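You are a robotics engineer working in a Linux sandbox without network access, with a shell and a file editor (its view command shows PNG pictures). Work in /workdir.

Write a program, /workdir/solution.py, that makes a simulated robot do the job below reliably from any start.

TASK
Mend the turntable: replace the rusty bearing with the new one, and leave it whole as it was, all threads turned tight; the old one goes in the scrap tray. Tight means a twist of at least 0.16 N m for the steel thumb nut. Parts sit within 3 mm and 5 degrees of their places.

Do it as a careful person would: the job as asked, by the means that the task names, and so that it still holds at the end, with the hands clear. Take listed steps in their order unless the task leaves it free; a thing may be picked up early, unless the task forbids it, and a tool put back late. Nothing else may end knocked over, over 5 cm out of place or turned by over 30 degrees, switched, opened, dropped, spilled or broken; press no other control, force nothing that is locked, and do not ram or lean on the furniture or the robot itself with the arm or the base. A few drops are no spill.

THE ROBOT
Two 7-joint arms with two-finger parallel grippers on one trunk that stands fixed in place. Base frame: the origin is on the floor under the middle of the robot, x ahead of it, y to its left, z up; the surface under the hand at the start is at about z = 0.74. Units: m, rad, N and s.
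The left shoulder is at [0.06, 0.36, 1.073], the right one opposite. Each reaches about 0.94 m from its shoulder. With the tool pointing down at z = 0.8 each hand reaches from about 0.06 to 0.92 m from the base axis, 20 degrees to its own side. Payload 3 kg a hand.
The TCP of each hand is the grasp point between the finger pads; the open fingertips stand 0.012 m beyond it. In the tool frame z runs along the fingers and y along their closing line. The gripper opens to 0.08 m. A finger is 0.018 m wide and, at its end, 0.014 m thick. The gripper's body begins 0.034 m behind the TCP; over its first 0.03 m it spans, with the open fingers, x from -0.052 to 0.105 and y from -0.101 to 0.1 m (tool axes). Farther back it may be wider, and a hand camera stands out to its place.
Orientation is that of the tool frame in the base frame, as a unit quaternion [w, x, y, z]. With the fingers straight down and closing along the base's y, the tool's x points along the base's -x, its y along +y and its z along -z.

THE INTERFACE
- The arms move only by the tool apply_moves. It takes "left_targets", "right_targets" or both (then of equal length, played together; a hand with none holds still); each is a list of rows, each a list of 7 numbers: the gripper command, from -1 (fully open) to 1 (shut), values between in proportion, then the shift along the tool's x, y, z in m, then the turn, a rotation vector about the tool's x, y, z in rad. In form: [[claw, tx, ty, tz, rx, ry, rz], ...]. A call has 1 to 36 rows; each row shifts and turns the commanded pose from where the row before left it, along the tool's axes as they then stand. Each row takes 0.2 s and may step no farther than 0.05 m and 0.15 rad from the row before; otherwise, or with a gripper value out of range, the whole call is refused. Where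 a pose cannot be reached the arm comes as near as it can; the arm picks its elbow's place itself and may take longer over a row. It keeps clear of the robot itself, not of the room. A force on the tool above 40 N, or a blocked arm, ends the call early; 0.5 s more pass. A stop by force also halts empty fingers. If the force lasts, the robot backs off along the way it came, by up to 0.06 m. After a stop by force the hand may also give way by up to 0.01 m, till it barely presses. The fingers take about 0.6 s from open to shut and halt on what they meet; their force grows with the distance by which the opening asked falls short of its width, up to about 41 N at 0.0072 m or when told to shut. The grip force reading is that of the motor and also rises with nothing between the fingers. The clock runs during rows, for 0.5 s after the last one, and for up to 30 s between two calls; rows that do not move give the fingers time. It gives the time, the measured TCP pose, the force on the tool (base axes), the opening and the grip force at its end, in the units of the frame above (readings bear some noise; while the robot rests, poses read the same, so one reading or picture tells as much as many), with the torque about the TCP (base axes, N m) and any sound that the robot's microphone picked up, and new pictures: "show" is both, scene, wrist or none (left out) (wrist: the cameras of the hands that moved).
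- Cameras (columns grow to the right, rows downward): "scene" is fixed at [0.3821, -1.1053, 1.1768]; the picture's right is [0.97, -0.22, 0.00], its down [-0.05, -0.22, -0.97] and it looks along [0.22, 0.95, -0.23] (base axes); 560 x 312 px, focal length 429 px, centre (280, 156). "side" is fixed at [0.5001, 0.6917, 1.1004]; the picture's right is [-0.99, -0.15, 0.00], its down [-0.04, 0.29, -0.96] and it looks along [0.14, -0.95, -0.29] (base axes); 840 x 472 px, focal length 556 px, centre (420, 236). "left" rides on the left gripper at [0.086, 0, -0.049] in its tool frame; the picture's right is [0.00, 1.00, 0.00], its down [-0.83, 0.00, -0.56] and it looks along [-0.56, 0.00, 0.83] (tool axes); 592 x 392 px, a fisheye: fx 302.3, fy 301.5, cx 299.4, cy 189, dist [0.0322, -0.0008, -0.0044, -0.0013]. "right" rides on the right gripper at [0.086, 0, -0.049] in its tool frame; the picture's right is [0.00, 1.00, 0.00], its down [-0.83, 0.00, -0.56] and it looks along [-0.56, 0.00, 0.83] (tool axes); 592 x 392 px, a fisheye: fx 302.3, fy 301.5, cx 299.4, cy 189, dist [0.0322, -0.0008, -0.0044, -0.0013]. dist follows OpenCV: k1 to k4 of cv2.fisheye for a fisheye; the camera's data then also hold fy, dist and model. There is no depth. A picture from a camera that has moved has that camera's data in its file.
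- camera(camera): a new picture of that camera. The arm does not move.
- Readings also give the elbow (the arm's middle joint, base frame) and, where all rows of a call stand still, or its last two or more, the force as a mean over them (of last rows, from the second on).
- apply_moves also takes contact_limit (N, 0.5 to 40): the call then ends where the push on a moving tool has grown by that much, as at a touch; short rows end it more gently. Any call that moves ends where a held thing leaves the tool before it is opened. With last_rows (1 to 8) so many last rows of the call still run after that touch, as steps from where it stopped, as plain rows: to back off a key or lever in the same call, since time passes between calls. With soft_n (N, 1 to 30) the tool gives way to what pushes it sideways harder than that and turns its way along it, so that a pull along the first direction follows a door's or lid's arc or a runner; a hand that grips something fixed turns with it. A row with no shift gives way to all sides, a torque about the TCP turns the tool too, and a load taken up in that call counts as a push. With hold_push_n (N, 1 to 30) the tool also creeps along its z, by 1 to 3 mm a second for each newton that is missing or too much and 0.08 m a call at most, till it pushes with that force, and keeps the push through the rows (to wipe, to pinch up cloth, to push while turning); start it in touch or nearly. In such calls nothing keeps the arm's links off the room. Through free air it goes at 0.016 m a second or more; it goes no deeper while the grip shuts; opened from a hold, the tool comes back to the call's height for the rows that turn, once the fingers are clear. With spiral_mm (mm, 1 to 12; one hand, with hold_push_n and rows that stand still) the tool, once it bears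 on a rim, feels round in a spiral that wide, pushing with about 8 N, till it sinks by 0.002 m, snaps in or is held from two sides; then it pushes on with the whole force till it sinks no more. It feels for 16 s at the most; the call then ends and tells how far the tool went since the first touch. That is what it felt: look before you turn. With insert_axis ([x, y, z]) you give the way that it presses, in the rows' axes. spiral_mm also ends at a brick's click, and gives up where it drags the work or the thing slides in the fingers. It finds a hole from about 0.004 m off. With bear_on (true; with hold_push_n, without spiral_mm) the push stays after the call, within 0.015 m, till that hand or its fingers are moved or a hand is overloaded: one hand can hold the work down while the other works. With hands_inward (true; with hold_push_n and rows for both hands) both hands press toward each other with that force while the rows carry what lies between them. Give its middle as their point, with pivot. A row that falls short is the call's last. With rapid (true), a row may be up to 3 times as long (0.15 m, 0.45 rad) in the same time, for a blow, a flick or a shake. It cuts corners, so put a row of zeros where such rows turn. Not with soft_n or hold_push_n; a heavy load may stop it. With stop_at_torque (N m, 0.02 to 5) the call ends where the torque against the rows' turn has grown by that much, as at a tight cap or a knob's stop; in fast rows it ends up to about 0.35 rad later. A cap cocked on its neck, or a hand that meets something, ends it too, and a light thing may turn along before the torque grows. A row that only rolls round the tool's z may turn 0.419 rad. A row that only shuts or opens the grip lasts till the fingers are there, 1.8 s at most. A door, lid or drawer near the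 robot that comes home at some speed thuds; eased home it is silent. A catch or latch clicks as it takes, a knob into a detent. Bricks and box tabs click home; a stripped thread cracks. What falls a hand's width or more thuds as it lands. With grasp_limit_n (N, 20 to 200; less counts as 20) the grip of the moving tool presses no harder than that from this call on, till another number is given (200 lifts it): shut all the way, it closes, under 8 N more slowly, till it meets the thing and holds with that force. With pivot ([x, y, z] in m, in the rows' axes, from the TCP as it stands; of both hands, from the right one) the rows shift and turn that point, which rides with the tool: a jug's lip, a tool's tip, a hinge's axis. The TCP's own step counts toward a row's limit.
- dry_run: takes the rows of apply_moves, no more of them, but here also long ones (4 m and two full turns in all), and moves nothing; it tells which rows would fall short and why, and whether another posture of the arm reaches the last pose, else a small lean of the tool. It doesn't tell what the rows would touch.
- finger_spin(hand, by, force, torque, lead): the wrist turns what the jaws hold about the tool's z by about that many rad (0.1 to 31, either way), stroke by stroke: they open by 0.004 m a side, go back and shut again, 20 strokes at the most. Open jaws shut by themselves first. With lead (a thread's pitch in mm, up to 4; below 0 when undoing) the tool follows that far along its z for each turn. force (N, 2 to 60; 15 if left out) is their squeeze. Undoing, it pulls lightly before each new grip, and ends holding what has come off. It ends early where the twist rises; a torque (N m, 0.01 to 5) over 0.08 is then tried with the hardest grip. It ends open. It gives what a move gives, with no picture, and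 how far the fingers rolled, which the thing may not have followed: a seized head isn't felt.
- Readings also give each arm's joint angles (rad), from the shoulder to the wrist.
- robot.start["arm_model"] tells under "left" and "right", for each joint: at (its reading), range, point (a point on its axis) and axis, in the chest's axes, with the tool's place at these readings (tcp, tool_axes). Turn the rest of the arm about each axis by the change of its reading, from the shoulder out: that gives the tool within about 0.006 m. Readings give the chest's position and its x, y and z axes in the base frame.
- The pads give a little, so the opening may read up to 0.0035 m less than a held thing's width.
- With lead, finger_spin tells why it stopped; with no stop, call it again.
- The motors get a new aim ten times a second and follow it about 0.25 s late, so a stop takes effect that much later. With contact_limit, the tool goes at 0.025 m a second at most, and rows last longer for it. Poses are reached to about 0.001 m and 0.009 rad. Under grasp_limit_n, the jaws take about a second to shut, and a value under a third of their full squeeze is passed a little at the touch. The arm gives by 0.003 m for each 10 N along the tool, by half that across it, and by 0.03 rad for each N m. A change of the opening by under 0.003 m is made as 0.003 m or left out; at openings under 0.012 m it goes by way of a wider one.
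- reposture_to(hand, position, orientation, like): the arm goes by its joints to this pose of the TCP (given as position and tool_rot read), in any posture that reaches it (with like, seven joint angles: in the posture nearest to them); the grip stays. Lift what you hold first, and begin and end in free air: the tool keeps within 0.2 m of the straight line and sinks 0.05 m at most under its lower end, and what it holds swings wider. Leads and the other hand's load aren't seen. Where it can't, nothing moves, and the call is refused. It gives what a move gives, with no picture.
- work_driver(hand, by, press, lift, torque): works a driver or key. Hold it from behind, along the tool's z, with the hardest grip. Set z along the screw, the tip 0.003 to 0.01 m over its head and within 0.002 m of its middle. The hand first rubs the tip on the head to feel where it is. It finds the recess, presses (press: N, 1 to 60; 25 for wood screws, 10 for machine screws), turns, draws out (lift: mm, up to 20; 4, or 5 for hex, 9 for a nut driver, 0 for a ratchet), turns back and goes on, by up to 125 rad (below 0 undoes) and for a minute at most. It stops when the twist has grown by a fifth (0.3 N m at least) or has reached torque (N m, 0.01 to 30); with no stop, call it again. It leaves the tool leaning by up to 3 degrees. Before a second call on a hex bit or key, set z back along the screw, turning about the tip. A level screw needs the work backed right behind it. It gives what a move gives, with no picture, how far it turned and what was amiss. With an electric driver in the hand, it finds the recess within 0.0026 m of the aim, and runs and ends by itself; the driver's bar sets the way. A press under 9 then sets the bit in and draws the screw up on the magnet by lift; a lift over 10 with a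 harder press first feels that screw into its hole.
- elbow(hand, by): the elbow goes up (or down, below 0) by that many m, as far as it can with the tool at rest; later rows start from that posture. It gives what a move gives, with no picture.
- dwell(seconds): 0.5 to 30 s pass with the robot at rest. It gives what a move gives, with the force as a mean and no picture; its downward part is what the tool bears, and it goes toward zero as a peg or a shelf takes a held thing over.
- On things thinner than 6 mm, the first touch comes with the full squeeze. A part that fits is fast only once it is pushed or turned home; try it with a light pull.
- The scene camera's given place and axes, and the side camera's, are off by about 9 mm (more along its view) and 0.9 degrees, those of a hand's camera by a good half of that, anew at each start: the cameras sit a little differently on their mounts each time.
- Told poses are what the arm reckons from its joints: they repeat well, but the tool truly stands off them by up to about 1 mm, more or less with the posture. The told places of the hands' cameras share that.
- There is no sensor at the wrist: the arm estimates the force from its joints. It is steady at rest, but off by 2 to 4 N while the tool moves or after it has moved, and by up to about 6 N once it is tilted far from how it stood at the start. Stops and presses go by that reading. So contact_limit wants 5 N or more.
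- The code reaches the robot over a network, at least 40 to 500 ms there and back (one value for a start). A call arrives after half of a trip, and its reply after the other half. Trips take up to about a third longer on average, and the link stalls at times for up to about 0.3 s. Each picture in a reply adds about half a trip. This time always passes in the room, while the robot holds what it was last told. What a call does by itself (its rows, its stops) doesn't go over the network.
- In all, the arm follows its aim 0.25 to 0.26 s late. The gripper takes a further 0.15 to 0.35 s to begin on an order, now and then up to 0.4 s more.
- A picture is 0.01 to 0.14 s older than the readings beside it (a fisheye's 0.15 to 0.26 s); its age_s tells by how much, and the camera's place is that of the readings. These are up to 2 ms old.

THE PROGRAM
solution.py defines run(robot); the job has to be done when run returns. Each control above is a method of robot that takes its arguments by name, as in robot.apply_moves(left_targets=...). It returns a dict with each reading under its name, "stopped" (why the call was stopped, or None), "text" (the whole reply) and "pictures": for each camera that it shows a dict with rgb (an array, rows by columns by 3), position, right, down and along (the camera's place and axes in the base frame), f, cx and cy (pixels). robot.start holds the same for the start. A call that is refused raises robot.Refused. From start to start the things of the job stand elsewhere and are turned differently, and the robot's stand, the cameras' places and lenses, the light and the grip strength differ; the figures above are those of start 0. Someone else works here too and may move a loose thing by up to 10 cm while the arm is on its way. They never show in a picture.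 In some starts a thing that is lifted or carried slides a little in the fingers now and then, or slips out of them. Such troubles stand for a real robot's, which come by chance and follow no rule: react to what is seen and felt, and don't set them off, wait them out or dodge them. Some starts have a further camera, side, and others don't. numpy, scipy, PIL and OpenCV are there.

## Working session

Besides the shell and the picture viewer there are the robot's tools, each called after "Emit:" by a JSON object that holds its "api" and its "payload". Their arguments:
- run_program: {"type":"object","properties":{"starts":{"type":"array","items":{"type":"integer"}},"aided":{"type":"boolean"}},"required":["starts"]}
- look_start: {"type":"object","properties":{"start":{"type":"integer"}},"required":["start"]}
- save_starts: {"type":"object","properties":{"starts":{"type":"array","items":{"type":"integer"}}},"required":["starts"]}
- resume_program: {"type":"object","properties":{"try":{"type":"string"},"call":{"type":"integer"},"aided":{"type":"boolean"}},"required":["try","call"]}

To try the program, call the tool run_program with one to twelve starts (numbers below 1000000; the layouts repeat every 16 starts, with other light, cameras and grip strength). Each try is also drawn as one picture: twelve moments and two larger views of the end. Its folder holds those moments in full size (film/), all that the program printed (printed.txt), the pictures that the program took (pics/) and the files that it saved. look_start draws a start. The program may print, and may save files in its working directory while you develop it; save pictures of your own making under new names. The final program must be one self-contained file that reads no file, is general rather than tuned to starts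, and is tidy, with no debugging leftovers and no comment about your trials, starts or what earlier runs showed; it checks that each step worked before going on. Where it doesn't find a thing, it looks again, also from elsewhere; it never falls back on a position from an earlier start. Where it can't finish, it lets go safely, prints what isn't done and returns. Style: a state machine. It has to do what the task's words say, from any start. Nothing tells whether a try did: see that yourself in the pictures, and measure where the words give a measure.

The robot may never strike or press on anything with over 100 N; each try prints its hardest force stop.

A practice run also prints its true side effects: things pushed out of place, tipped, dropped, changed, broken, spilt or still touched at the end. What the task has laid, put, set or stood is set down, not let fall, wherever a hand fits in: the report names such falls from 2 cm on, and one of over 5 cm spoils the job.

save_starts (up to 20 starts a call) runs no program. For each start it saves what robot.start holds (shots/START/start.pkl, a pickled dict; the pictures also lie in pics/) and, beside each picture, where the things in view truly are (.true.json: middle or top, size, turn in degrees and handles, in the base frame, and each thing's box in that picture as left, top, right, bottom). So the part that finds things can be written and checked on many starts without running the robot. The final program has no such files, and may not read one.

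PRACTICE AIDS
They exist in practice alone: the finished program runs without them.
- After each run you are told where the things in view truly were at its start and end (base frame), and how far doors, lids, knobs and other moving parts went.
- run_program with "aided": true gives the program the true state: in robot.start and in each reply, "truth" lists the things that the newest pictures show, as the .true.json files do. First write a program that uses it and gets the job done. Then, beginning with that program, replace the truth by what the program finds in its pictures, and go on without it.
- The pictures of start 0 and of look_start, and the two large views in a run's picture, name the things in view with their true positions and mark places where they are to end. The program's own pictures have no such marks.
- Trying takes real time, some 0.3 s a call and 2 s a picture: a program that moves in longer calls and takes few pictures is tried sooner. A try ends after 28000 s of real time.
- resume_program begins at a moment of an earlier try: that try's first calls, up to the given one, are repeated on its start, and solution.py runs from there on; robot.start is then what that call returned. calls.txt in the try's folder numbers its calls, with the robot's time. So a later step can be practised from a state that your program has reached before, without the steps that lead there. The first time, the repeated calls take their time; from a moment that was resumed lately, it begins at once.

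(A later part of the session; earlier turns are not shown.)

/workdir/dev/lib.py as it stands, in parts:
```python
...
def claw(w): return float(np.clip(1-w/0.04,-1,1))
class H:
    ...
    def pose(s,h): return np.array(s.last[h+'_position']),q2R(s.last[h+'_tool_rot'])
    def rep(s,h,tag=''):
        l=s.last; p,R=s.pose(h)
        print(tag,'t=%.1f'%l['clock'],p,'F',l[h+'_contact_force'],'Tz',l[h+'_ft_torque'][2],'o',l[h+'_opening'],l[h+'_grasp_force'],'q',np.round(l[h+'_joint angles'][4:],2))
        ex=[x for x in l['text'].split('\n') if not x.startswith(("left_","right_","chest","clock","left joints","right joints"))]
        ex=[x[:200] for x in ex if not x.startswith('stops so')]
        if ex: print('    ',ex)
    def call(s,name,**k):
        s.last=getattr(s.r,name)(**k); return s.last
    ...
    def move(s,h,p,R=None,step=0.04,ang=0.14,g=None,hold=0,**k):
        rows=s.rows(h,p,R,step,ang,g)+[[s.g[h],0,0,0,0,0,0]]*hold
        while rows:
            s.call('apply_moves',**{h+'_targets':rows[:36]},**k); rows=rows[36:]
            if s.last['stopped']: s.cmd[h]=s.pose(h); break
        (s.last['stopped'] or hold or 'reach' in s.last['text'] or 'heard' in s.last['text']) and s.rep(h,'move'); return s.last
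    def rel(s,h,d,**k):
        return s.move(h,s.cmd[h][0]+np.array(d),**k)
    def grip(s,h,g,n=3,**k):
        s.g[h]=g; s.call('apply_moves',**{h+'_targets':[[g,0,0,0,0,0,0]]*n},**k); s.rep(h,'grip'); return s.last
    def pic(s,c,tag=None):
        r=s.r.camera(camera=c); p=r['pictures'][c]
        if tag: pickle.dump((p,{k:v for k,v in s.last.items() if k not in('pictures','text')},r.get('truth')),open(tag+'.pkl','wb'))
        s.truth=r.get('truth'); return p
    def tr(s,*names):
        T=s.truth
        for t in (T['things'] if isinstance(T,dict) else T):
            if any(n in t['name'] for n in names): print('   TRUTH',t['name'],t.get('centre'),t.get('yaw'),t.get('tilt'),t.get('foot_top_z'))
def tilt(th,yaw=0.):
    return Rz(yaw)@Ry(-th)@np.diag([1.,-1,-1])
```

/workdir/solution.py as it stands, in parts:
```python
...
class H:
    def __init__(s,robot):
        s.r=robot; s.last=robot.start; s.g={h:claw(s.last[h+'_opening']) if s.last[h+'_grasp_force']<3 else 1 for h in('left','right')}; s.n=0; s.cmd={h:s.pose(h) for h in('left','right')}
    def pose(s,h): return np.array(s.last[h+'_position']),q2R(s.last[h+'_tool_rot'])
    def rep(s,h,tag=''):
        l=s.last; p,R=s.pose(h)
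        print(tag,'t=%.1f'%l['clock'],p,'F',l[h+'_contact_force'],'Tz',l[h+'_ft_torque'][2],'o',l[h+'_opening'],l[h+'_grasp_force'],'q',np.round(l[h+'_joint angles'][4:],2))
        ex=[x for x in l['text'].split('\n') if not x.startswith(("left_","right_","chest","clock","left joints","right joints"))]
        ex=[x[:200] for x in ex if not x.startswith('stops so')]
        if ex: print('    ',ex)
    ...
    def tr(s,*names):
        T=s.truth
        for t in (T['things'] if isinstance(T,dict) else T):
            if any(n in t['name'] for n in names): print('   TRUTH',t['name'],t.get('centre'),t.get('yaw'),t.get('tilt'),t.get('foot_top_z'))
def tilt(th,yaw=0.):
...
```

Emit:
{"api": "resume_program", "payload": {"try": "008_start0", "call": 117, "aided": true}}

```text
start 0: the program ran to its end; ended at 201 s after 12 calls; force stops 0; side effects: turn nut is still touched; picture: runs/009_start0/film.png
truly, at the start (base frame, m): turntable base middle [0.719, -0.003, 0.802], turned -146.0 degrees; new bearing middle [0.629, 0.206, 0.75], turned -61.0 degrees; black index disc middle [0.719, -0.003, 0.791], turned -146.0 degrees; brass sleeve middle [0.719, -0.003, 0.807], turned -146.0 degrees; white platter middle [0.719, -0.003, 0.822], turned -146.0 degrees; blue collar middle [0.719, -0.003, 0.833], turned -146.0 degrees; steel thumb nut middle [0.719, -0.003, 0.847], turned -146.0 degrees; red dust cap middle [0.719, -0.003, 0.863], turned -146.0 degrees; rusty bearing middle [0.719, -0.003, 0.778], turned -146.0 degrees; turn scrap top [0.705, -0.151, 0.744], turned -73.0 degrees; folded teal t-shirt middle [0.555, -0.364, 0.771], turned -89.0 degrees; folded teal t-shirt middle [0.565, -0.36, 0.75], turned -91.0 degrees; trophy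 middle [0.715, -0.29, 0.766], turned -90.0 degrees; gift box middle [0.765, -0.4, 0.76], turned -90.0 degrees; medal middle [0.785, -0.29, 0.749], turned -86.0 degrees; scrap tray middle [0.705, -0.151, 0.748], turned -73.0 degrees
truly, at the end (base frame, m): turntable base middle [0.719, -0.003, 0.802], turned -146.0 degrees; new bearing middle [0.629, 0.206, 0.75], turned -61.0 degrees; black index disc middle [0.719, -0.003, 0.791], turned -146.0 degrees; brass sleeve middle [0.719, -0.003, 0.807], turned -146.0 degrees; white platter middle [0.719, -0.003, 0.822], turned -146.0 degrees; blue collar middle [0.719, -0.003, 0.833], turned -146.0 degrees; steel thumb nut middle [0.719, -0.003, 0.851], turned 47.0 degrees; red dust cap middle [0.551, 0.101, 0.748], turned -144.0 degrees; rusty bearing middle [0.719, -0.003, 0.778], turned -146.0 degrees; turn scrap top [0.705, -0.151, 0.744], turned -73.0 degrees; scrap tray middle [0.705, -0.151, 0.748], turned -73.0 degrees; spares tray middle [0.629, 0.206, 0.748], turned -61.0 degrees; trophy middle [0.715, -0.29, 0.766], turned -90.0 degrees; medal middle [0.785, -0.29, 0.749], turned -86.0 degrees; orange cloth middle [0.811, 0.336, 0.755], its own corners [[0.779, 0.436, 0.741], [0.813, 0.362, 0.741], [0.888, 0.274, 0.741], [0.857, 0.375, 0.742]], 27% lying open; folded teal t-shirt middle [0.555, -0.364, 0.771], turned -89.0 degrees
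turned t=183.3 [ 0.7198 -0.0023  0.8583] F [1.5, 3.3, 0.7] Tz -0.07 o 0.028 22.3 q [ 0.17  0.99 -3.19]
   TRUTH turntable base [0.719, -0.003, 0.802] -146.0 0 [0.74, 0.863]
   TRUTH steel thumb nut [0.719, -0.003, 0.853] 139.0 0 [0.846, 0.86]
turned t=192.4 [ 0.7201 -0.0025  0.857 ] F [0.1, 4.1, 1.6] Tz -0.15 o 0.028 22.5 q [ 0.16  0.99 -3.19]
   TRUTH turntable base [0.719, -0.003, 0.802] -146.0 0 [0.74, 0.863]
   TRUTH steel thumb nut [0.719, -0.003, 0.852] -163.0 0 [0.845, 0.859]
turned t=201.1 [ 0.7194 -0.0014  0.8558] F [2.0, -0.6, 0.6] Tz -0.14 o 0.028 22.0 q [ 0.57  1.08 -0.76]
     ['stopped in row 8 (left hand): the torque grew by the amount asked; the commanded pose is now the measured one']
   TRUTH turntable base [0.719, -0.003, 0.802] -146.0 0 [0.74, 0.863]
   TRUTH steel thumb nut [0.719, -0.003, 0.851] 47.0 0 [0.844, 0.858]
```

```bash
cd /workdir; cat runs/009*/printed.txt | cut -c1-220 | sed 's/   TRUTH//' | head -20; tail -9 runs/009*/calls.txt
```

```text
turned t=183.3 [ 0.7198 -0.0023  0.8583] F [1.5, 3.3, 0.7] Tz -0.07 o 0.028 22.3 q [ 0.17  0.99 -3.19]
 turntable base [0.719, -0.003, 0.802] -146.0 0 [0.74, 0.863]
 steel thumb nut [0.719, -0.003, 0.853] 139.0 0 [0.846, 0.86]
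turned t=192.4 [ 0.7201 -0.0025  0.857 ] F [0.1, 4.1, 1.6] Tz -0.15 o 0.028 22.5 q [ 0.16  0.99 -3.19]
 turntable base [0.719, -0.003, 0.802] -146.0 0 [0.74, 0.863]
 steel thumb nut [0.719, -0.003, 0.852] -163.0 0 [0.845, 0.859]
turned t=201.1 [ 0.7194 -0.0014  0.8558] F [2.0, -0.6, 0.6] Tz -0.14 o 0.028 22.0 q [ 0.57  1.08 -0.76]
     ['stopped in row 8 (left hand): the torque grew by the amount asked; the commanded pose is now the measured one']
 turntable base [0.719, -0.003, 0.802] -146.0 0 [0.74, 0.863]
 steel thumb nut [0.719, -0.003, 0.851] 47.0 0 [0.844, 0.858]
121 183.4 s camera
122 187.6 s apply_moves
123 189.1 s apply_moves
124 192.4 s apply_moves
125 192.5 s camera
126 196.5 s apply_moves
127 197.9 s apply_moves
128 201.1 s apply_moves
129 201.1 s camera
```

```bash
cd /workdir; cat > dev/e9.py <<'E'
def run(robot):
    s=H(robot); h='left'
    q7=lambda: s.last[h+'_joint angles'][6]
    def roll(g,a,dz=0,step=0.41):
        n=int(np.ceil(abs(a)/step)); return [[g,0,0,dz/n,0,0,a/n]]*n
    op=claw(0.040)
    s.call('apply_moves',left_targets=[[op,0,0,0,0,0,0]]+roll(op,q7()-1.7),grasp_limit_n=25)
    A=5.0; dz=A/2/np.pi*0.00125
    for i in range(3):
        s.call('apply_moves',left_targets=[[1,0,0,0,0,0,0]]+roll(1,A,dz))
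        s.pic(h); s.tr('base','nut')
        s.call('apply_moves',left_targets=[[op,0,0,0,0,0,0]]+roll(op,-A))
    for i in range(3):
        s.call('finger_spin',hand=h,by=6.28,force=20,lead=1.25,torque=0.3); s.rep(h)
        s.pic(h); s.tr('base','nut')
        if 'fingers rolled: 6.28' not in s.last['text']: break
    s.grip(h,1,n=1,grasp_limit_n=200)
    s.grip(h,1,n=3)
    for i in range(10):
        s.call('apply_moves',left_targets=[[1,0,0,0,0,0,0.03]]+[[1,0,0,0,0,0,0]]*3); s.rep(h)
        s.pic(h); print([ (t['name'][-4:],t['yaw']) for t in s.truth if t['name'][-4:] in ('base',' nut')])
E
cat dev/lib.py dev/e9.py > solution.py
```

```text
(no output)
```

Emit:
{"api": "resume_program", "payload": {"try": "009_start0", "call": 129, "aided": true}}

```text
start 0: the program ran to its end; ended at 302 s after 36 calls; force stops 0; side effects: turn nut is still touched; picture: runs/010_start0/film.png
truly, at the start (base frame, m): turntable base middle [0.719, -0.003, 0.802], turned -146.0 degrees; new bearing middle [0.629, 0.206, 0.75], turned -61.0 degrees; black index disc middle [0.719, -0.003, 0.791], turned -146.0 degrees; brass sleeve middle [0.719, -0.003, 0.807], turned -146.0 degrees; white platter middle [0.719, -0.003, 0.822], turned -146.0 degrees; blue collar middle [0.719, -0.003, 0.833], turned -146.0 degrees; steel thumb nut middle [0.719, -0.003, 0.847], turned -146.0 degrees; red dust cap middle [0.719, -0.003, 0.863], turned -146.0 degrees; rusty bearing middle [0.719, -0.003, 0.778], turned -146.0 degrees; turn scrap top [0.705, -0.151, 0.744], turned -73.0 degrees; folded teal t-shirt middle [0.555, -0.364, 0.771], turned -89.0 degrees; folded teal t-shirt middle [0.565, -0.36, 0.75], turned -91.0 degrees; trophy middle [0.715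, -0.29, 0.766], turned -90.0 degrees; gift box middle [0.765, -0.4, 0.76], turned -90.0 degrees; medal middle [0.785, -0.29, 0.749], turned -86.0 degrees; scrap tray middle [0.705, -0.151, 0.748], turned -73.0 degrees
truly, at the end (base frame, m): turntable base middle [0.719, -0.003, 0.802], turned -146.0 degrees; new bearing middle [0.629, 0.206, 0.75], turned -61.0 degrees; black index disc middle [0.719, -0.003, 0.791], turned -146.0 degrees; brass sleeve middle [0.719, -0.003, 0.807], turned -146.0 degrees; white platter middle [0.719, -0.003, 0.822], turned -146.0 degrees; blue collar middle [0.719, -0.002, 0.833], turned -149.0 degrees; steel thumb nut middle [0.719, -0.003, 0.847], turned 85.0 degrees; red dust cap middle [0.551, 0.101, 0.748], turned -144.0 degrees; rusty bearing middle [0.719, -0.003, 0.778], turned -146.0 degrees; turn scrap top [0.705, -0.151, 0.744], turned -73.0 degrees; scrap tray middle [0.705, -0.151, 0.748], turned -73.0 degrees; spares tray middle [0.629, 0.206, 0.748], turned -61.0 degrees; trophy middle [0.715, -0.29, 0.766], turned -90.0 degrees; medal middle [0.785, -0.29, 0.749], turned -86.0 degrees; orange cloth middle [0.811, 0.336, 0.755], its own corners [[0.779, 0.436, 0.741], [0.813, 0.362, 0.741], [0.888, 0.274, 0.741], [0.857, 0.375, 0.742]], 27% lying open; folded teal t-shirt middle [0.555, -0.364, 0.771], turned -89.0 degrees
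t [0.719, -0.003, 0.85] 117.0 0 [0.843, 0.857]
   TRUTH turntable base [0.719, -0.003, 0.802] -146.0 0 [0.74, 0.863]
   TRUTH steel thumb nut [0.719, -0.003, 0.849] -166.0 0 [0.842, 0.856]
   TRUTH turntable base [0.719, -0.003, 0.802] -146.0 0 [0.74, 0.863]
   TRUTH steel thumb nut [0.719, -0.003, 0.848] -95.0 0 [0.841, 0.855]
 t=247.3 [ 0.7198 -0.002   0.8501] F [1.2, 0.2, -0.2] Tz -0.32 o 0.0447 0.0 q [ 0.14  0.99 -1.25]
     ['fingers rolled: 6.283', 'strokes: 3']
   TRUTH turntable base [0.719, -0.003, 0.802] -146.0 0 [0.74, 0.863]
   TRUTH steel thumb nut [0.719, -0.003, 0.847] -95.0 0 [0.84, 0.854]
 t=284.6 [ 0.7198 -0.0025  0.849 ] F [-0.8, 2.4, -1.6] Tz -0.17 o 0.0447 0.0 q [ 0.02  0.98 -0.93]
     ['fingers rolled: 3.927', 'strokes: 5', 'stopped: the twist at the wrist rose to the torque asked for']
   TRUTH turntable base [0.719, -0.003, 0.802] -146.0 0 [0.74, 0.863]
   TRUTH steel thumb nut [0.719, -0.003, 0.847] 86.0 0 [0.84, 0.854]
grip t=286.3 [ 0.7198 -0.0025  0.849 ] F [-0.7, 2.6, -1.3] Tz -0.16 o 0.0277 41.7 q [ 0.02  0.98 -0.93]
grip t=287.5 [ 0.7198 -0.0025  0.849 ] F [-0.7, 2.6, -1.4] Tz -0.16 o 0.0277 41.1 q [ 0.02  0.98 -0.93]
 t=288.9 [ 0.7198 -0.0025  0.849 ] F [-1.6, 2.5, -0.6] Tz 0.39 o 0.0277 40.5 q [ 0.02  0.99 -0.94]
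[('base', -146.0), (' nut', 85.0)]
 t=290.4 [ 0.7197 -0.0025  0.849 ] F [-0.4, 1.5, 1.1] Tz 0.41 o 0.0279 40.9 q [ 0.02  0.99 -0.96]
[('base', -146.0), (' nut', 85.0)]
 t=291.8 [ 0.7197 -0.0025  0.849 ] F [1.0, -1.2, 0.5] Tz 0.3 o 0.028 41.3 q [ 0.01  0.98 -1.  ]
[('base', -146.0), (' nut', 85.0)]
 t=293.3 [ 0.7197 -0.0025  0.849 ] F [1.1, -1.9, 0.1] Tz 0.22 o 0.0281 40.5 q [ 0.01  0.98 -1.03]
[('base', -146.0), (' nut', 85.0)]
 t=294.8 [ 0.7197 -0.0023  0.849 ] F [-1.5, -1.3, 0.1] Tz 0.36 o 0.0281 41.2 q [ 0.    0.98 -1.05]
[('base', -146.0), (' nut', 85.0)]
 t=296.3 [ 0.7197 -0.0023  0.849 ] F [-0.1, 0.2, 0.4] Tz 0.2 o 0.0283 41.1 q [-0.    0.98 -1.08]
[('base', -146.0), (' nut', 85.0)]
 t=297.7 [ 0.7197 -0.0024  0.849 ] F [-0.7, -0.4, 0.8] Tz 0.29 o 0.0283 40.9 q [-0.01  0.98 -1.12]
[('base', -146.0), (' nut', 85.0)]
 t=299.2 [ 0.7197 -0.0025  0.849 ] F [-0.6, 0.2, -0.6] Tz 0.0 o 0.0283 41.1 q [-0.02  0.98 -1.14]
[('base', -146.0), (' nut', 85.0)]
 t=300.7 [ 0.7197 -0.0025  0.849 ] F [1.1, 0.4, -0.6] Tz 0.12 o 0.0283 40.7 q [-0.02  0.98 -1.17]
[('base', -146.0), (' nut', 85.0)]
 t=302.2 [ 0.7197 -0.0024  0.849 ] F [1.9, -0.5, -0.4] Tz -0.01 o 0.0283 40.6 q [-0.03  0.98 -1.2 ]
[('base', -146.0), (' nut', 85.0)]
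```

```bash
cd /workdir; cat runs/010*/printed.txt | cut -c1-420 | sed 's/   TRUTH//' | head -24
```

```text
 turntable base [0.719, -0.003, 0.802] -146.0 0 [0.74, 0.863]
 steel thumb nut [0.719, -0.003, 0.85] 117.0 0 [0.843, 0.857]
 turntable base [0.719, -0.003, 0.802] -146.0 0 [0.74, 0.863]
 steel thumb nut [0.719, -0.003, 0.849] -166.0 0 [0.842, 0.856]
 turntable base [0.719, -0.003, 0.802] -146.0 0 [0.74, 0.863]
 steel thumb nut [0.719, -0.003, 0.848] -95.0 0 [0.841, 0.855]
 t=247.3 [ 0.7198 -0.002   0.8501] F [1.2, 0.2, -0.2] Tz -0.32 o 0.0447 0.0 q [ 0.14  0.99 -1.25]
     ['fingers rolled: 6.283', 'strokes: 3']
 turntable base [0.719, -0.003, 0.802] -146.0 0 [0.74, 0.863]
 steel thumb nut [0.719, -0.003, 0.847] -95.0 0 [0.84, 0.854]
 t=284.6 [ 0.7198 -0.0025  0.849 ] F [-0.8, 2.4, -1.6] Tz -0.17 o 0.0447 0.0 q [ 0.02  0.98 -0.93]
     ['fingers rolled: 3.927', 'strokes: 5', 'stopped: the twist at the wrist rose to the torque asked for']
 turntable base [0.719, -0.003, 0.802] -146.0 0 [0.74, 0.863]
 steel thumb nut [0.719, -0.003, 0.847] 86.0 0 [0.84, 0.854]
grip t=286.3 [ 0.7198 -0.0025  0.849 ] F [-0.7, 2.6, -1.3] Tz -0.16 o 0.0277 41.7 q [ 0.02  0.98 -0.93]
grip t=287.5 [ 0.7198 -0.0025  0.849 ] F [-0.7, 2.6, -1.4] Tz -0.16 o 0.0277 41.1 q [ 0.02  0.98 -0.93]
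 t=288.9 [ 0.7198 -0.0025  0.849 ] F [-1.6, 2.5, -0.6] Tz 0.39 o 0.0277 40.5 q [ 0.02  0.99 -0.94]
[('base', -146.0), (' nut', 85.0)]
 t=290.4 [ 0.7197 -0.0025  0.849 ] F [-0.4, 1.5, 1.1] Tz 0.41 o 0.0279 40.9 q [ 0.02  0.99 -0.96]
[('base', -146.0), (' nut', 85.0)]
 t=291.8 [ 0.7197 -0.0025  0.849 ] F [1.0, -1.2, 0.5] Tz 0.3 o 0.028 41.3 q [ 0.01  0.98 -1.  ]
[('base', -146.0), (' nut', 85.0)]
 t=293.3 [ 0.7197 -0.0025  0.849 ] F [1.1, -1.9, 0.1] Tz 0.22 o 0.0281 40.5 q [ 0.01  0.98 -1.03]
[('base', -146.0), (' nut', 85.0)]
```

```bash
cd /workdir; cat > dev/e10.py <<'E'
def run(robot):
    s=H(robot); h='left'
    T=np.array([0.7195,-0.0027,0.]); U=np.array([0,0,1.])
    def settle(p):
        for i in range(2):
            e=p-s.pose(h)[0]
            if np.linalg.norm(e[:2])<0.00025: break
            s.rel(h,[e[0],e[1],0],hold=0)
    s.move('right',[0.4,-0.5,1.1])
    s.move(h,T+U*0.92,tilt(0,-np.pi-0.7))
    s.move(h,T+U*0.92,tilt(0,-np.pi-2.0))
    R=tilt(np.radians(45),0.544)
    s.move(h,T+U*0.92,R,g=claw(0.04))
    s.move(h,T+U*(0.855+0.0175),R,step=0.005,contact_limit=6,hold=2)
    s.pic(h,'c0')
    s.grip(h,1,n=1,grasp_limit_n=200)
    T[:2]=s.pose(h)[0][:2]; print('T',T)
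    for d,sp in [((0,0),0),((1,0),0),((0,1),0),((-1.5,0),0),((0,-1.5),3),((2,0),3),((-1.5,1.5),3)]:
        s.move(h,T+U*0.889,R,step=0.003)
        s.pic(h,'c1'); s.tr('cap')
        D=np.array([d[0],d[1],0])*1e-3
        s.move(h,T+D+U*0.884,R,step=0.005); settle(T+D+U*0.884)
        print('offset',d)
        s.rel(h,[0,0,-0.016],step=0.002,contact_limit=7,hold=2)
        if sp:
            s.call('apply_moves',left_targets=[[1,0,0,0,0,0,0]]*4,hold_push_n=15,spiral_mm=sp,insert_axis=list(map(float,R.T@-U))); s.rep(h,'spiral'); s.cmd[h]=(s.pose(h)[0],R)
        elif s.pose(h)[0][2]<0.879:
            s.rel(h,[0,0,-0.010],step=0.002,contact_limit=18,hold=2)
        s.pic(h); s.tr('cap','base')
E
cat dev/lib.py dev/e10.py > solution.py
```

```text
(no output)
```

Emit:
{"api": "resume_program", "payload": {"try": "004_start0", "call": 2, "aided": true}}

```text
start 0: the program ran to its end; ended at 90 s after 61 calls; force stops 0; side effects: turn cap is still touched; picture: runs/011_start0/film.png
truly, at the start (base frame, m): turntable base middle [0.719, -0.003, 0.802], turned -146.0 degrees; new bearing middle [0.629, 0.206, 0.75], turned -61.0 degrees; black index disc middle [0.719, -0.003, 0.791], turned -146.0 degrees; brass sleeve middle [0.719, -0.003, 0.807], turned -146.0 degrees; white platter middle [0.719, -0.003, 0.822], turned -146.0 degrees; blue collar middle [0.719, -0.003, 0.833], turned -146.0 degrees; steel thumb nut middle [0.719, -0.003, 0.847], turned -146.0 degrees; red dust cap middle [0.719, -0.003, 0.863], turned -146.0 degrees; rusty bearing middle [0.719, -0.003, 0.778], turned -146.0 degrees; turn scrap top [0.705, -0.151, 0.744], turned -73.0 degrees; folded teal t-shirt middle [0.555, -0.364, 0.771], turned -89.0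 degrees; folded teal t-shirt middle [0.565, -0.36, 0.75], turned -91.0 degrees; trophy middle [0.715, -0.29, 0.766], turned -90.0 degrees; gift box middle [0.765, -0.4, 0.76], turned -90.0 degrees; medal middle [0.785, -0.29, 0.749], turned -86.0 degrees; scrap tray middle [0.705, -0.151, 0.748], turned -73.0 degrees
truly, at the end (base frame, m): turntable base middle [0.719, -0.002, 0.802], turned -145.0 degrees; new bearing middle [0.629, 0.206, 0.75], turned -61.0 degrees; black index disc middle [0.719, -0.002, 0.791], turned -145.0 degrees; brass sleeve middle [0.719, -0.003, 0.807], turned -145.0 degrees; white platter middle [0.719, -0.003, 0.822], turned -145.0 degrees; blue collar middle [0.719, -0.003, 0.833], turned -145.0 degrees; steel thumb nut middle [0.719, -0.002, 0.847], turned -145.0 degrees; red dust cap middle [0.719, -0.002, 0.863], turned -143.0 degrees; rusty bearing middle [0.719, -0.002, 0.778], turned -145.0 degrees; turn scrap top [0.705, -0.151, 0.744], turned -73.0 degrees; scrap tray middle [0.705, -0.151, 0.748], turned -73.0 degrees; spares tray middle [0.629, 0.206, 0.748], turned -61.0 degrees; trophy middle [0.715, -0.29, 0.766], turned -90.0 degrees; medal middle [0.785, -0.29, 0.749], turned -86.0 degrees; orange cloth middle [0.811, 0.336, 0.755], its own corners [[0.779, 0.436, 0.741], [0.813, 0.362, 0.741], [0.888, 0.274, 0.741], [0.857, 0.375, 0.742]], 27% lying open; folded teal t-shirt middle [0.555, -0.364, 0.771], turned -89.0 degrees
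opped in row 5 (left hand): the force on the tool changed by as much as was asked; the commanded pose now lies on the row's line, as far along as the tool got"]
spiral t=69.9 [ 0.7193 -0.0024  0.872 ] F [0.4, 4.1, 0.8] Tz -0.42 o 0.015 40.5 q [-0.25  0.53 -1.61]
     ['the left tool went since the first touch: [0.0001, 0.0031, -0.0087]', 'heard: snap', 'stopped in row 4 (left hand): it sank and bears again, or is held from two sides; the commanded pose is now the measured one']
   TRUTH turntable base [0.719, -0.002, 0.802] -145.0 0 [0.74, 0.863]
   TRUTH red dust cap [0.719, -0.002, 0.863] -143.0 0 [0.855, 0.871]
move t=71.8 [ 0.7199 -0.0027  0.8884] F [0.1, 3.7, 1.3] Tz -0.42 o 0.0151 40.6 q [-0.26  0.55 -1.62]
     ['heard: pop']
   TRUTH red dust cap [0.72, -0.003, 0.879] -143.0 0 [0.871, 0.887]
offset (2, 0)
move t=76.0 [ 0.7207 -0.0035  0.8807] F [-1.3, 3.7, 3.8] Tz -0.41 o 0.0151 40.5 q [-0.26  0.54 -1.61]
     ["stopped in row 5 (left hand): the force on the tool changed by as much as was asked; the commanded pose now lies on the row's line, as far along as the tool got"]
spiral t=80.4 [ 0.7191 -0.0025  0.8719] F [0.1, 2.8, 3.3] Tz -0.37 o 0.015 40.9 q [-0.27  0.52 -1.59]
     ['the left tool went since the first touch: [-0.0018, 0.0014, -0.0086]', 'heard: snap', 'stopped in row 4 (left hand): it sank and bears again, or is held from two sides; the commanded pose is now the measured one']
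   TRUTH turntable base [0.719, -0.002, 0.802] -145.0 0 [0.74, 0.863]
   TRUTH red dust cap [0.719, -0.002, 0.863] -143.0 0 [0.855, 0.871]
move t=82.3 [ 0.7194 -0.0028  0.8886] F [0.7, 3.5, 0.2] Tz -0.31 o 0.0151 40.9 q [-0.28  0.55 -1.6 ]
     ['heard: pop']
   TRUTH red dust cap [0.72, -0.003, 0.879] -142.0 0 [0.871, 0.887]
offset (-1.5, 1.5)
move t=85.6 [ 0.7189 -0.0019  0.8731] F [-0.1, 1.8, 3.8] Tz -0.28 o 0.0151 40.2 q [-0.28  0.52 -1.58]
     ["stopped in row 9 (left hand): the force on the tool changed by as much as was asked; the commanded pose now lies on the row's line, as far along as the tool got"]
spiral t=89.8 [ 0.7191 -0.0023  0.8721] F [0.1, 4.2, 4.4] Tz -0.53 o 0.015 41.0 q [-0.29  0.53 -1.58]
     ['the left tool went since the first touch: [0.0004, -0.0002, -0.001]', 'heard: snap', 'stopped in row 4 (left hand): it sank and bears again, or is held from two sides; the commanded pose is now the measured one']
   TRUTH turntable base [0.719, -0.002, 0.802] -145.0 0 [0.74, 0.863]
   TRUTH red dust cap [0.719, -0.002, 0.863] -143.0 0 [0.855, 0.871]
```

```bash
cd /workdir; cat runs/011*/printed.txt | sed 's/   TRUTH//; s/(left hand): the force on the tool changed by as much as was asked.*//' | grep -v 'turntable base \[0.719, -0.003, 0.802\] -146'| cut -c1-330 | head -64
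```

```text
move t=20.3 [ 0.7194 -0.0033  0.8716] F [-0.5, 2.8, 3.6] Tz -0.26 o 0.04 0.1 q [-0.14  0.53 -1.67]
grip t=21.6 [ 0.7192 -0.0029  0.8715] F [-1.1, 4.5, 2.9] Tz -0.45 o 0.015 41.6 q [-0.14  0.52 -1.67]
T [ 0.7192 -0.0029  0.    ]
move t=23.4 [ 0.7196 -0.0039  0.8885] F [-1.2, 4.5, 1.5] Tz -0.5 o 0.015 41.1 q [-0.16  0.54 -1.68]
     ['heard: pop']
 red dust cap [0.72, -0.004, 0.88] -145.0 0 [0.871, 0.888]
offset (0, 0)
move t=28.3 [ 0.7194 -0.0026  0.8729] F [-0.2, 1.5, 3.6] Tz -0.33 o 0.015 40.9 q [-0.16  0.52 -1.67]
     ["stopped in row 9 
move t=30.5 [ 0.7191 -0.0027  0.8717] F [2.4, 3.2, 2.6] Tz -0.43 o 0.015 40.7 q [-0.16  0.51 -1.65]
     ['heard: snap', "stopped in row 8 
 red dust cap [0.719, -0.003, 0.863] -145.0 0 [0.855, 0.871]
move t=32.3 [ 0.72   -0.0031  0.8878] F [0.5, 2.8, -0.1] Tz -0.4 o 0.015 40.5 q [-0.18  0.54 -1.66]
     ['heard: pop']
 red dust cap [0.72, -0.003, 0.879] -145.0 0 [0.871, 0.887]
offset (1, 0)
move t=37.3 [ 0.7196 -0.0025  0.8728] F [-1.7, 3.4, 3.7] Tz -0.5 o 0.015 41.1 q [-0.18  0.52 -1.65]
     ["stopped in row 9 
move t=39.6 [ 0.7191 -0.0028  0.8716] F [-0.2, 3.7, 2.9] Tz -0.45 o 0.015 41.7 q [-0.18  0.52 -1.64]
     ['heard: snap', "stopped in row 8 
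 red dust cap [0.72, -0.003, 0.863] -145.0 0 [0.855, 0.871]
move t=41.5 [ 0.7204 -0.0025  0.8891] F [1.1, 3.9, 0.5] Tz -0.48 o 0.0151 40.7 q [-0.2   0.54 -1.66]
     ['heard: pop']
 red dust cap [0.721, -0.003, 0.88] -145.0 0 [0.872, 0.888]
offset (0, 1)
move t=46.5 [ 0.7192 -0.0023  0.8729] F [-0.2, 2.6, 3.9] Tz -0.29 o 0.0151 40.5 q [-0.2   0.53 -1.64]
     ["stopped in row 9 
move t=48.8 [ 0.7193 -0.0029  0.8715] F [0.2, 2.9, 3.3] Tz -0.32 o 0.015 40.9 q [-0.21  0.52 -1.63]
     ['heard: snap', "stopped in row 8 
 red dust cap [0.719, -0.003, 0.863] -144.0 0 [0.855, 0.871]
move t=50.7 [ 0.7194 -0.0028  0.8893] F [0.4, 3.7, 1.2] Tz -0.45 o 0.0151 40.9 q [-0.22  0.54 -1.65]
     ['heard: pop']
 red dust cap [0.72, -0.003, 0.88] -144.0 0 [0.872, 0.888]
offset (-1.5, 0)
move t=55.8 [ 0.7187 -0.0027  0.873 ] F [1.6, 3.8, 4.0] Tz -0.35 o 0.0151 40.7 q [-0.22  0.52 -1.63]
     ["stopped in row 9 
move t=57.9 [ 0.7192 -0.0028  0.8717] F [3.8, 5.6, 19.4] Tz -0.47 o 0.015 40.7 q [-0.22  0.52 -1.62]
     ['heard: snap']
 red dust cap [0.719, -0.003, 0.863] -143.0 0 [0.855, 0.871]
move t=60.4 [ 0.7187 -0.0031  0.8884] F [-1.1, 3.5, 1.0] Tz -0.4 o 0.0151 41.0 q [-0.23  0.55 -1.64]
     ['heard: pop']
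 red dust cap [0.719, -0.003, 0.879] -143.0 0 [0.871, 0.887]
offset (0, -1.5)
move t=64.7 [ 0.7193 -0.0054  0.8809] F [0.3, 3.5, 2.6] Tz -0.33 o 0.0151 41.3 q [-0.23  0.55 -1.63]
     ["stopped in row 5 
spiral t=69.9 [ 0.7193 -0.0024  0.872 ] F [0.4, 4.1, 0.8] Tz -0.42 o 0.015 40.5 q [-0.25  0.53 -1.61]
     ['the left tool went since the first touch: [0.0001, 0.0031, -0.0087]', 'heard: snap', 'stopped in row 4 (left hand): it sank and bears again, or is held from two sides; the commanded pose is now the measured one']
 turntable base [0.719, -0.002, 0.802] -145.0 0 [0.74, 0.863]
 red dust cap [0.719, -0.002, 0.863] -143.0 0 [0.855, 0.871]
move t=71.8 [ 0.7199 -0.0027  0.8884] F [0.1, 3.7, 1.3] Tz -0.42 o 0.0151 40.6 q [-0.26  0.55 -1.62]
     ['heard: pop']
 red dust cap [0.72, -0.003, 0.879] -143.0 0 [0.871, 0.887]
offset (2, 0)
move t=76.0 [ 0.7207 -0.0035  0.8807] F [-1.3, 3.7, 3.8] Tz -0.41 o 0.0151 40.5 q [-0.26  0.54 -1.61]
     ["stopped in row 5 
spiral t=80.4 [ 0.7191 -0.0025  0.8719] F [0.1, 2.8, 3.3] Tz -0.37 o 0.015 40.9 q [-0.27  0.52 -1.59]
     ['the left tool went since the first touch: [-0.0018, 0.0014, -0.0086]', 'heard: snap', 'stopped in row 4 (left hand): it sank and bears again, or is held from two sides; the commanded pose is now the measured one']
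 turntable base [0.719, -0.002, 0.802] -145.0 0 [0.74, 0.863]
 red dust cap [0.719, -0.002, 0.863] -143.0 0 [0.855, 0.871]
move t=82.3 [ 0.7194 -0.0028  0.8886] F [0.7, 3.5, 0.2] Tz -0.31 o 0.0151 40.9 q [-0.28  0.55 -1.6 ]
     ['heard: pop']
 red dust cap [0.72, -0.003, 0.879] -142.0 0 [0.871, 0.887]
offset (-1.5, 1.5)
move t=85.6 [ 0.7189 -0.0019  0.8731] F [-0.1, 1.8, 3.8] Tz -0.28 o 0.0151 40.2 q [-0.28  0.52 -1.58]
```

```bash
cd /workdir; cat > dev/wrap.py <<'E'


# ---- practice recorder (not part of the final program)
import pickle as _pk, traceback as _tb, time as _time
class _Rec:
    def __init__(s, robot):
        s._r=robot; s.start=robot.start; s.Refused=robot.Refused; s.log=[]; s.truth={}; s.tag=''; s.clock=0; s.last=robot.start
        s._note('start',{},robot.start)
    def _note(s,name,k,r):
        for t in r.get('truth') or []: s.truth[t['name']]=t
        e={a:b for a,b in r.items() if a!='pictures'}
        e['pictures']={c:{**{a:b for a,b in p.items() if a!='rgb'},'png':cv2.imencode('.png',p['rgb'][:,:,::-1])[1]} for c,p in (r.get('pictures') or {}).items()}
        s.log.append((name,k,e,s.tag)); s.clock=r.get('clock',s.clock)
    def __getattr__(s,name):
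        f=getattr(s._r,name)
        def call(**k):
            r=f(**k); s._note(name,k,r); return r
        return call
_run=run
def run(robot):
    global REC
    REC=_Rec(robot)
    try: _run(REC)
    except Exception: print(_tb.format_exc())
    finally: _pk.dump(REC.log,open('log.pkl','wb'))
E
cat > dev/a1.py <<'E'
import numpy as np, cv2
from scipy.spatial.transform import Rotation as Rot
np.set_printoptions(precision=4, suppress=True, linewidth=200)
UP=np.array([0,0,1.]); LEAN=np.radians(45)
def frame(yaw,lean): return Rot.from_euler('ZY',[yaw,-lean]).as_matrix()@np.diag([1.,-1,-1])
def claw(w): return float(np.clip(1-w/0.04,-1,1))
class Lost(Exception): pass
class Hand:
    def __init__(s,robot,name):
        s.r=robot; s.n=name; s.side=1 if name=='left' else -1; s.last=robot.start; s.g=-1.
        s.sh=np.array([0.06,0.36*s.side]); s.p=s.pos; s.yaw=s.side*np.pi; s.lean=0.
    @property
    def pos(s): return np.array(s.last[s.n+'_position'])
    @property
    def q(s): return s.last[s.n+'_joint angles']
    @property
    def opening(s): return s.last[s.n+'_opening']
    def az(s,p): return np.arctan2(p[1]-s.sh[1],p[0]-s.sh[0])
    def wy(s,p,rel=None):
        if rel is None: rel=np.interp(np.linalg.norm(p[:2]-s.sh),[0.78,0.87],[1.05,0.55])
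        return s.az(p)+s.side*rel
    def send(s,rows,**k):
        s.last=s.r.apply_moves(**{s.n+'_targets':rows},**k)
        ex=[x[:110] for x in s.last['text'].split('\n') if not x.startswith(('left_','right_','chest','clock','left joints','right joints','stops so')) and 'as much as was asked' not in x]
        if ex: print('   t=%.1f'%s.last['clock'],REC.tag,s.pos,ex)
    def go(s,p,yaw=None,lean=None,step=0.04,hold=0,width=None,turn=0.14,**k):
        yaw=s.yaw if yaw is None else yaw; lean=s.lean if lean is None else lean; p=np.array(p,float)
        if width is not None: s.g=claw(width)
        n=int(np.ceil(max(1,np.linalg.norm(p-s.p)/step,np.hypot(yaw-s.yaw,lean-s.lean)/turn)))
        rows=[]; F=[frame(s.yaw+(yaw-s.yaw)*i/n,s.lean+(lean-s.lean)*i/n) for i in range(n+1)]
        for i in range(n): rows.append([s.g,*map(float,F[i].T@(p-s.p)/n),*map(float,Rot.from_matrix(F[i].T@F[i+1]).as_rotvec())])
        rows+=[[s.g,0,0,0,0,0,0]]*hold
        p0=s.p; s.p,s.yaw,s.lean=p,yaw,lean
        while rows:
            s.send(rows[:36],**k); rows=rows[36:]
            if s.last['stopped']:
                d=p-p0; s.p=p0+d*np.clip((s.pos-p0)@d/max(d@d,1e-12),0,1) if 'row\'s line' in s.last['stopped'] else s.pos
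                if 'left the tool' in s.last['stopped']: raise Lost()
                return False
        return True
    def z(s,z,**k): return s.go([s.p[0],s.p[1],z],**k)
    def grip(s,width,**k):
        s.g=claw(width); s.send([[s.g,0,0,0,0,0,0]],**k)
    def settle(s):
        want=s.p.copy()
        for i in range(2):
            e=want-s.pos; e[2]=0
            if np.linalg.norm(e)<0.0004: break
            s.go(s.p+e); s.p=want.copy()
    def pic(s,tag,cam=None):
        REC.tag=tag; r=s.r.camera(camera=cam or s.n); return r
PARTS={'red dust cap':(0.855,0.016),'steel thumb nut':(0.8472,0.029),'blue collar':(0.828,0.028),'white platter':(0.816,0.058),'brass sleeve':(0.798,0.022),'black index disc':(0.784,0.048),'rusty bearing':(0.772,0.032),'new bearing':(0.772,0.032)}
GR=0.018; HOVER=0.888
def run(robot):
    tr=lambda n:np.array(REC.truth[n].get('centre',REC.truth[n].get('top')))
    flat=lambda p:np.array([p[0],p[1],0])
    H={n:Hand(robot,n) for n in('left','right')}
    T=flat(tr('turntable base')); h=min(H.values(),key=lambda h:np.linalg.norm(T[:2]-h.sh)); o=H['left' if h.n=='right' else 'right']
    print('hand',h.n,np.linalg.norm(T[:2]-h.sh))
    o.go([0.40,0.52*o.side,1.12])
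    def view(tag,rel,lean,height,ahead=0.):
        yaw=h.wy(T,rel); R=frame(yaw,lean); d=R@[-0.5615,0,0.8275]; c=T+UP*0.77-d*height+ahead*np.array([np.cos(yaw),np.sin(yaw),0])
        h.go(c-R@[0.086,0,-0.049],yaw,lean,hold=2); h.pic(tag)
    view('cal0',np.pi,0,0.27)
    view('cal1',1.9,0.6,0.26)
    view('cal2',None,LEAN,0.42)
    view('cal3',None,LEAN,0.24,0.03)
    spots=[]
    def spot(name):
        d=PARTS[name][1]; best=None
        obs=[(tr('turntable base')[:2],0.075,0.77),(tr('turn scrap')[:2],0.065,0.756),(tr('new bearing')[:2],0.065,0.756)]+spots
        sh=tr('trophy')[:2] if 'trophy' in REC.truth else np.array([tr('folded teal t-shirt')[0]+0.15,tr('folded teal t-shirt')[1]+0.07])
        for x in np.arange(sh[0]-0.23,sh[0]+0.07,0.01):
            for y in np.arange(sh[1]+0.13,sh[1]+0.53,0.01):
                p=np.array([x,y]); r=np.linalg.norm(p-h.sh)
                if not 0.45<r<0.78: continue
                yaw=h.wy(p); u=np.array([np.cos(yaw),np.sin(yaw)]); v=np.array([-u[1],u[0]])
                if any(min(np.linalg.norm(p+w-c) for w in (0*u,v*(d/2+0.012),-v*(d/2+0.012),-0.075*u))<rr+max(0.025,d/2+0.012) for c,rr,_ in obs): continue
                if min(np.linalg.norm(p-a*u+b*v-T[:2])-m for a,m in((0.04,0.085),(0.1,0.06),(0.16,0.07)) for b in(-0.09,-0.045,0,0.045,0.09))<0: continue
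                c=np.linalg.norm(p-T[:2])
                if best is None or c<best[0]: best=(c,p)
        spots.append((best[1],d/2,0)); return np.r_[best[1],0]
    def locate(n):
        return flat(tr(n))
    def take_off(n):
        foot,d=PARTS[n]; w=min(0.08,d+0.018)
        h.go(T+UP*(0.895 if 'cap' in n else HOVER),h.wy(T),LEAN,width=w,hold=2); h.pic('off0 '+n)
        if np.linalg.norm(locate('turntable base')-T)>0.0015:
            print('base moved',T,locate('turntable base')); T[:]=locate('turntable base'); h.go(T+UP*h.p[2],h.wy(T),hold=2)
        h.z(foot+GR,step=0.005,contact_limit=7,hold=1); h.settle()
        h.grip(0,grasp_limit_n=200)
        ok=h.z(HOVER,step=0.005,contact_limit=15,hold=1)
        if not ok: ok=h.z(HOVER,step=0.005,contact_limit=15,hold=1)
        h.pic('off1 '+n); print(n,'off',ok,h.opening,h.last[h.n+'_grasp_force'],REC.truth[n]['centre'],h.pos,np.round(h.q,2))
        assert ok
    def put_down(n,P,floor=0.74):
        h.go(P+UP*HOVER,h.wy(P)); h.z(floor+GR+0.012); h.z(floor+GR-0.006,step=0.003,contact_limit=6)
        print('   down',h.pos-P,np.round(h.q,2)); h.pic('down0 '+n)
        h.grip(min(0.08,PARTS[n][1]+0.018)); h.z(floor+0.05,hold=1); h.pic('down1 '+n); h.z(HOVER)
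    def fetch(n,floor=0.74):
        P=locate(n); h.go(P+UP*HOVER,h.wy(P),LEAN,width=min(0.08,PARTS[n][1]+0.018),hold=1); h.pic('fetch0 '+n)
        P2=locate(n)
        if np.linalg.norm(P2-P)>0.002: print(n,'moved',P,P2); P=P2; h.go(P+UP*HOVER,h.wy(P))
        h.z(floor+0.05,hold=1); h.pic('fetch1 '+n)
        P2=locate(n)
        if np.linalg.norm(P2-P)>0.002: print(n,'moved',P,P2); P=P2; h.go(P+UP*h.p[2],h.wy(P))
        h.z(floor+GR,step=0.005,contact_limit=7,hold=1); h.settle(); h.grip(0); h.z(floor+0.04,hold=1); h.pic('fetch2 '+n); h.z(HOVER)
    def put_on(n):
        foot,d=PARTS[n]
        h.go(T+UP*HOVER,h.wy(T),hold=2); h.pic('on0 '+n); e=locate('turntable base')-locate(n); print(n,'on',e,REC.truth[n]['tilt'],REC.truth[n]['foot_top_z'])
        h.go(h.p+(e if np.linalg.norm(e)>0.0012 else 0)-UP*0.004); h.settle()
        h.z(foot+GR-0.004,step=0.005,contact_limit=7); print('    first',h.pos[2]-foot-GR)
        if h.pos[2]>0.875 or 'cap' in n:
            h.send([[1,0,0,0,0,0,0]]*4,hold_push_n=15 if 'cap' in n else 8,spiral_mm=4,insert_axis=list(map(float,frame(h.yaw,h.lean).T@-UP))); h.p=h.pos
        for i in range(2):
            if h.pos[2]>foot+GR+0.002: h.z(foot+GR-0.004,step=0.005,contact_limit=9); print('    again',h.pos[2]-foot-GR)
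        h.grip(min(0.08,d+0.018)); h.z(0.895 if 'cap' in n else HOVER,step=0.02,hold=2); h.pic('on1 '+n); print('    now',REC.truth[n]['centre'],tr('turntable base'))
    def strokes(sign,turns,z0):
        lo,hi=(-0.25,5.0); a,b=(lo,hi) if sign*h.side>0 else (hi,lo)
        h.z(0.90); h.go(T+UP*0.895,h.wy(T,1.05),0,width=0.042); h.go(h.p,h.wy(T,a),turn=0.41,hold=1); h.z(z0,step=0.005,contact_limit=7,hold=1); h.settle(); h.pic('nut0')
        n=int(np.ceil(turns*2*np.pi/(hi-lo))); b=a+(b-a)*turns*2*np.pi/(hi-lo)/n
        for i in range(n):
            h.grip(0,grasp_limit_n=200 if i==0 and sign>0 else 25)
            h.go([h.p[0],h.p[1],z0+sign*min(0.0075,0.00125*turns*(i+1)/n)],h.wy(T,b),turn=0.41)
            if i in(0,n-1): print('   stroke',h.pos,np.round(h.q,2),h.last[h.n+'_contact_force'])
            h.grip(0.042); h.go(h.p,h.wy(T,a if i<n-1 else 2.3),turn=0.41)
        h.pic('nut1'); print('   nut',REC.truth['steel thumb nut'],tr('turntable base'))
    order=list(PARTS)[:6]
    try:
        for n in order:
            if 'nut' in n:
                strokes(1,6.7,0.854); h.z(0.895); h.go(h.p,h.wy(T),turn=0.41)
            take_off(n); put_down(n,spot(n))
        take_off('rusty bearing'); put_down('rusty bearing',locate('turn scrap'),0.744)
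        fetch('new bearing',0.744); put_on('new bearing')
        for n in order[::-1]:
            fetch(n); put_on(n)
            if 'nut' in n:
                strokes(-1,5.5,0.8615)
                for i in range(3):
                    h.last=robot.finger_spin(hand=h.n,by=6.28,force=20,lead=1.25,torque=0.3); print(h.last['text'].split('\n')[-3:])
                    if 'rose to' in h.last['text']: break
                w,x,y,z=h.last[h.n+'_tool_rot']; X=Rot.from_quat([x,y,z,w]).as_matrix()[:,0]; est=h.wy(T,h.q[6]+np.pi); h.yaw=est+(np.arctan2(X[1],X[0])-est+np.pi)%(2*np.pi)-np.pi; h.p=h.pos
                h.z(0.895,width=0.045,hold=1); h.pic('tight'); print(REC.truth['steel thumb nut'],REC.truth['turntable base']); h.go(h.p,h.wy(T),turn=0.41)
        h.z(0.97)
    except Lost:
        print('LOST at',REC.tag,h.pos); h.grip(0.08); h.z(0.95,hold=5); h.pic('lost0'); h.go(h.p+UP*0.12,hold=2); h.pic('lost1'); print(REC.truth[n])
E
cat dev/a1.py dev/wrap.py > solution.py
```

```text
(no output)
```

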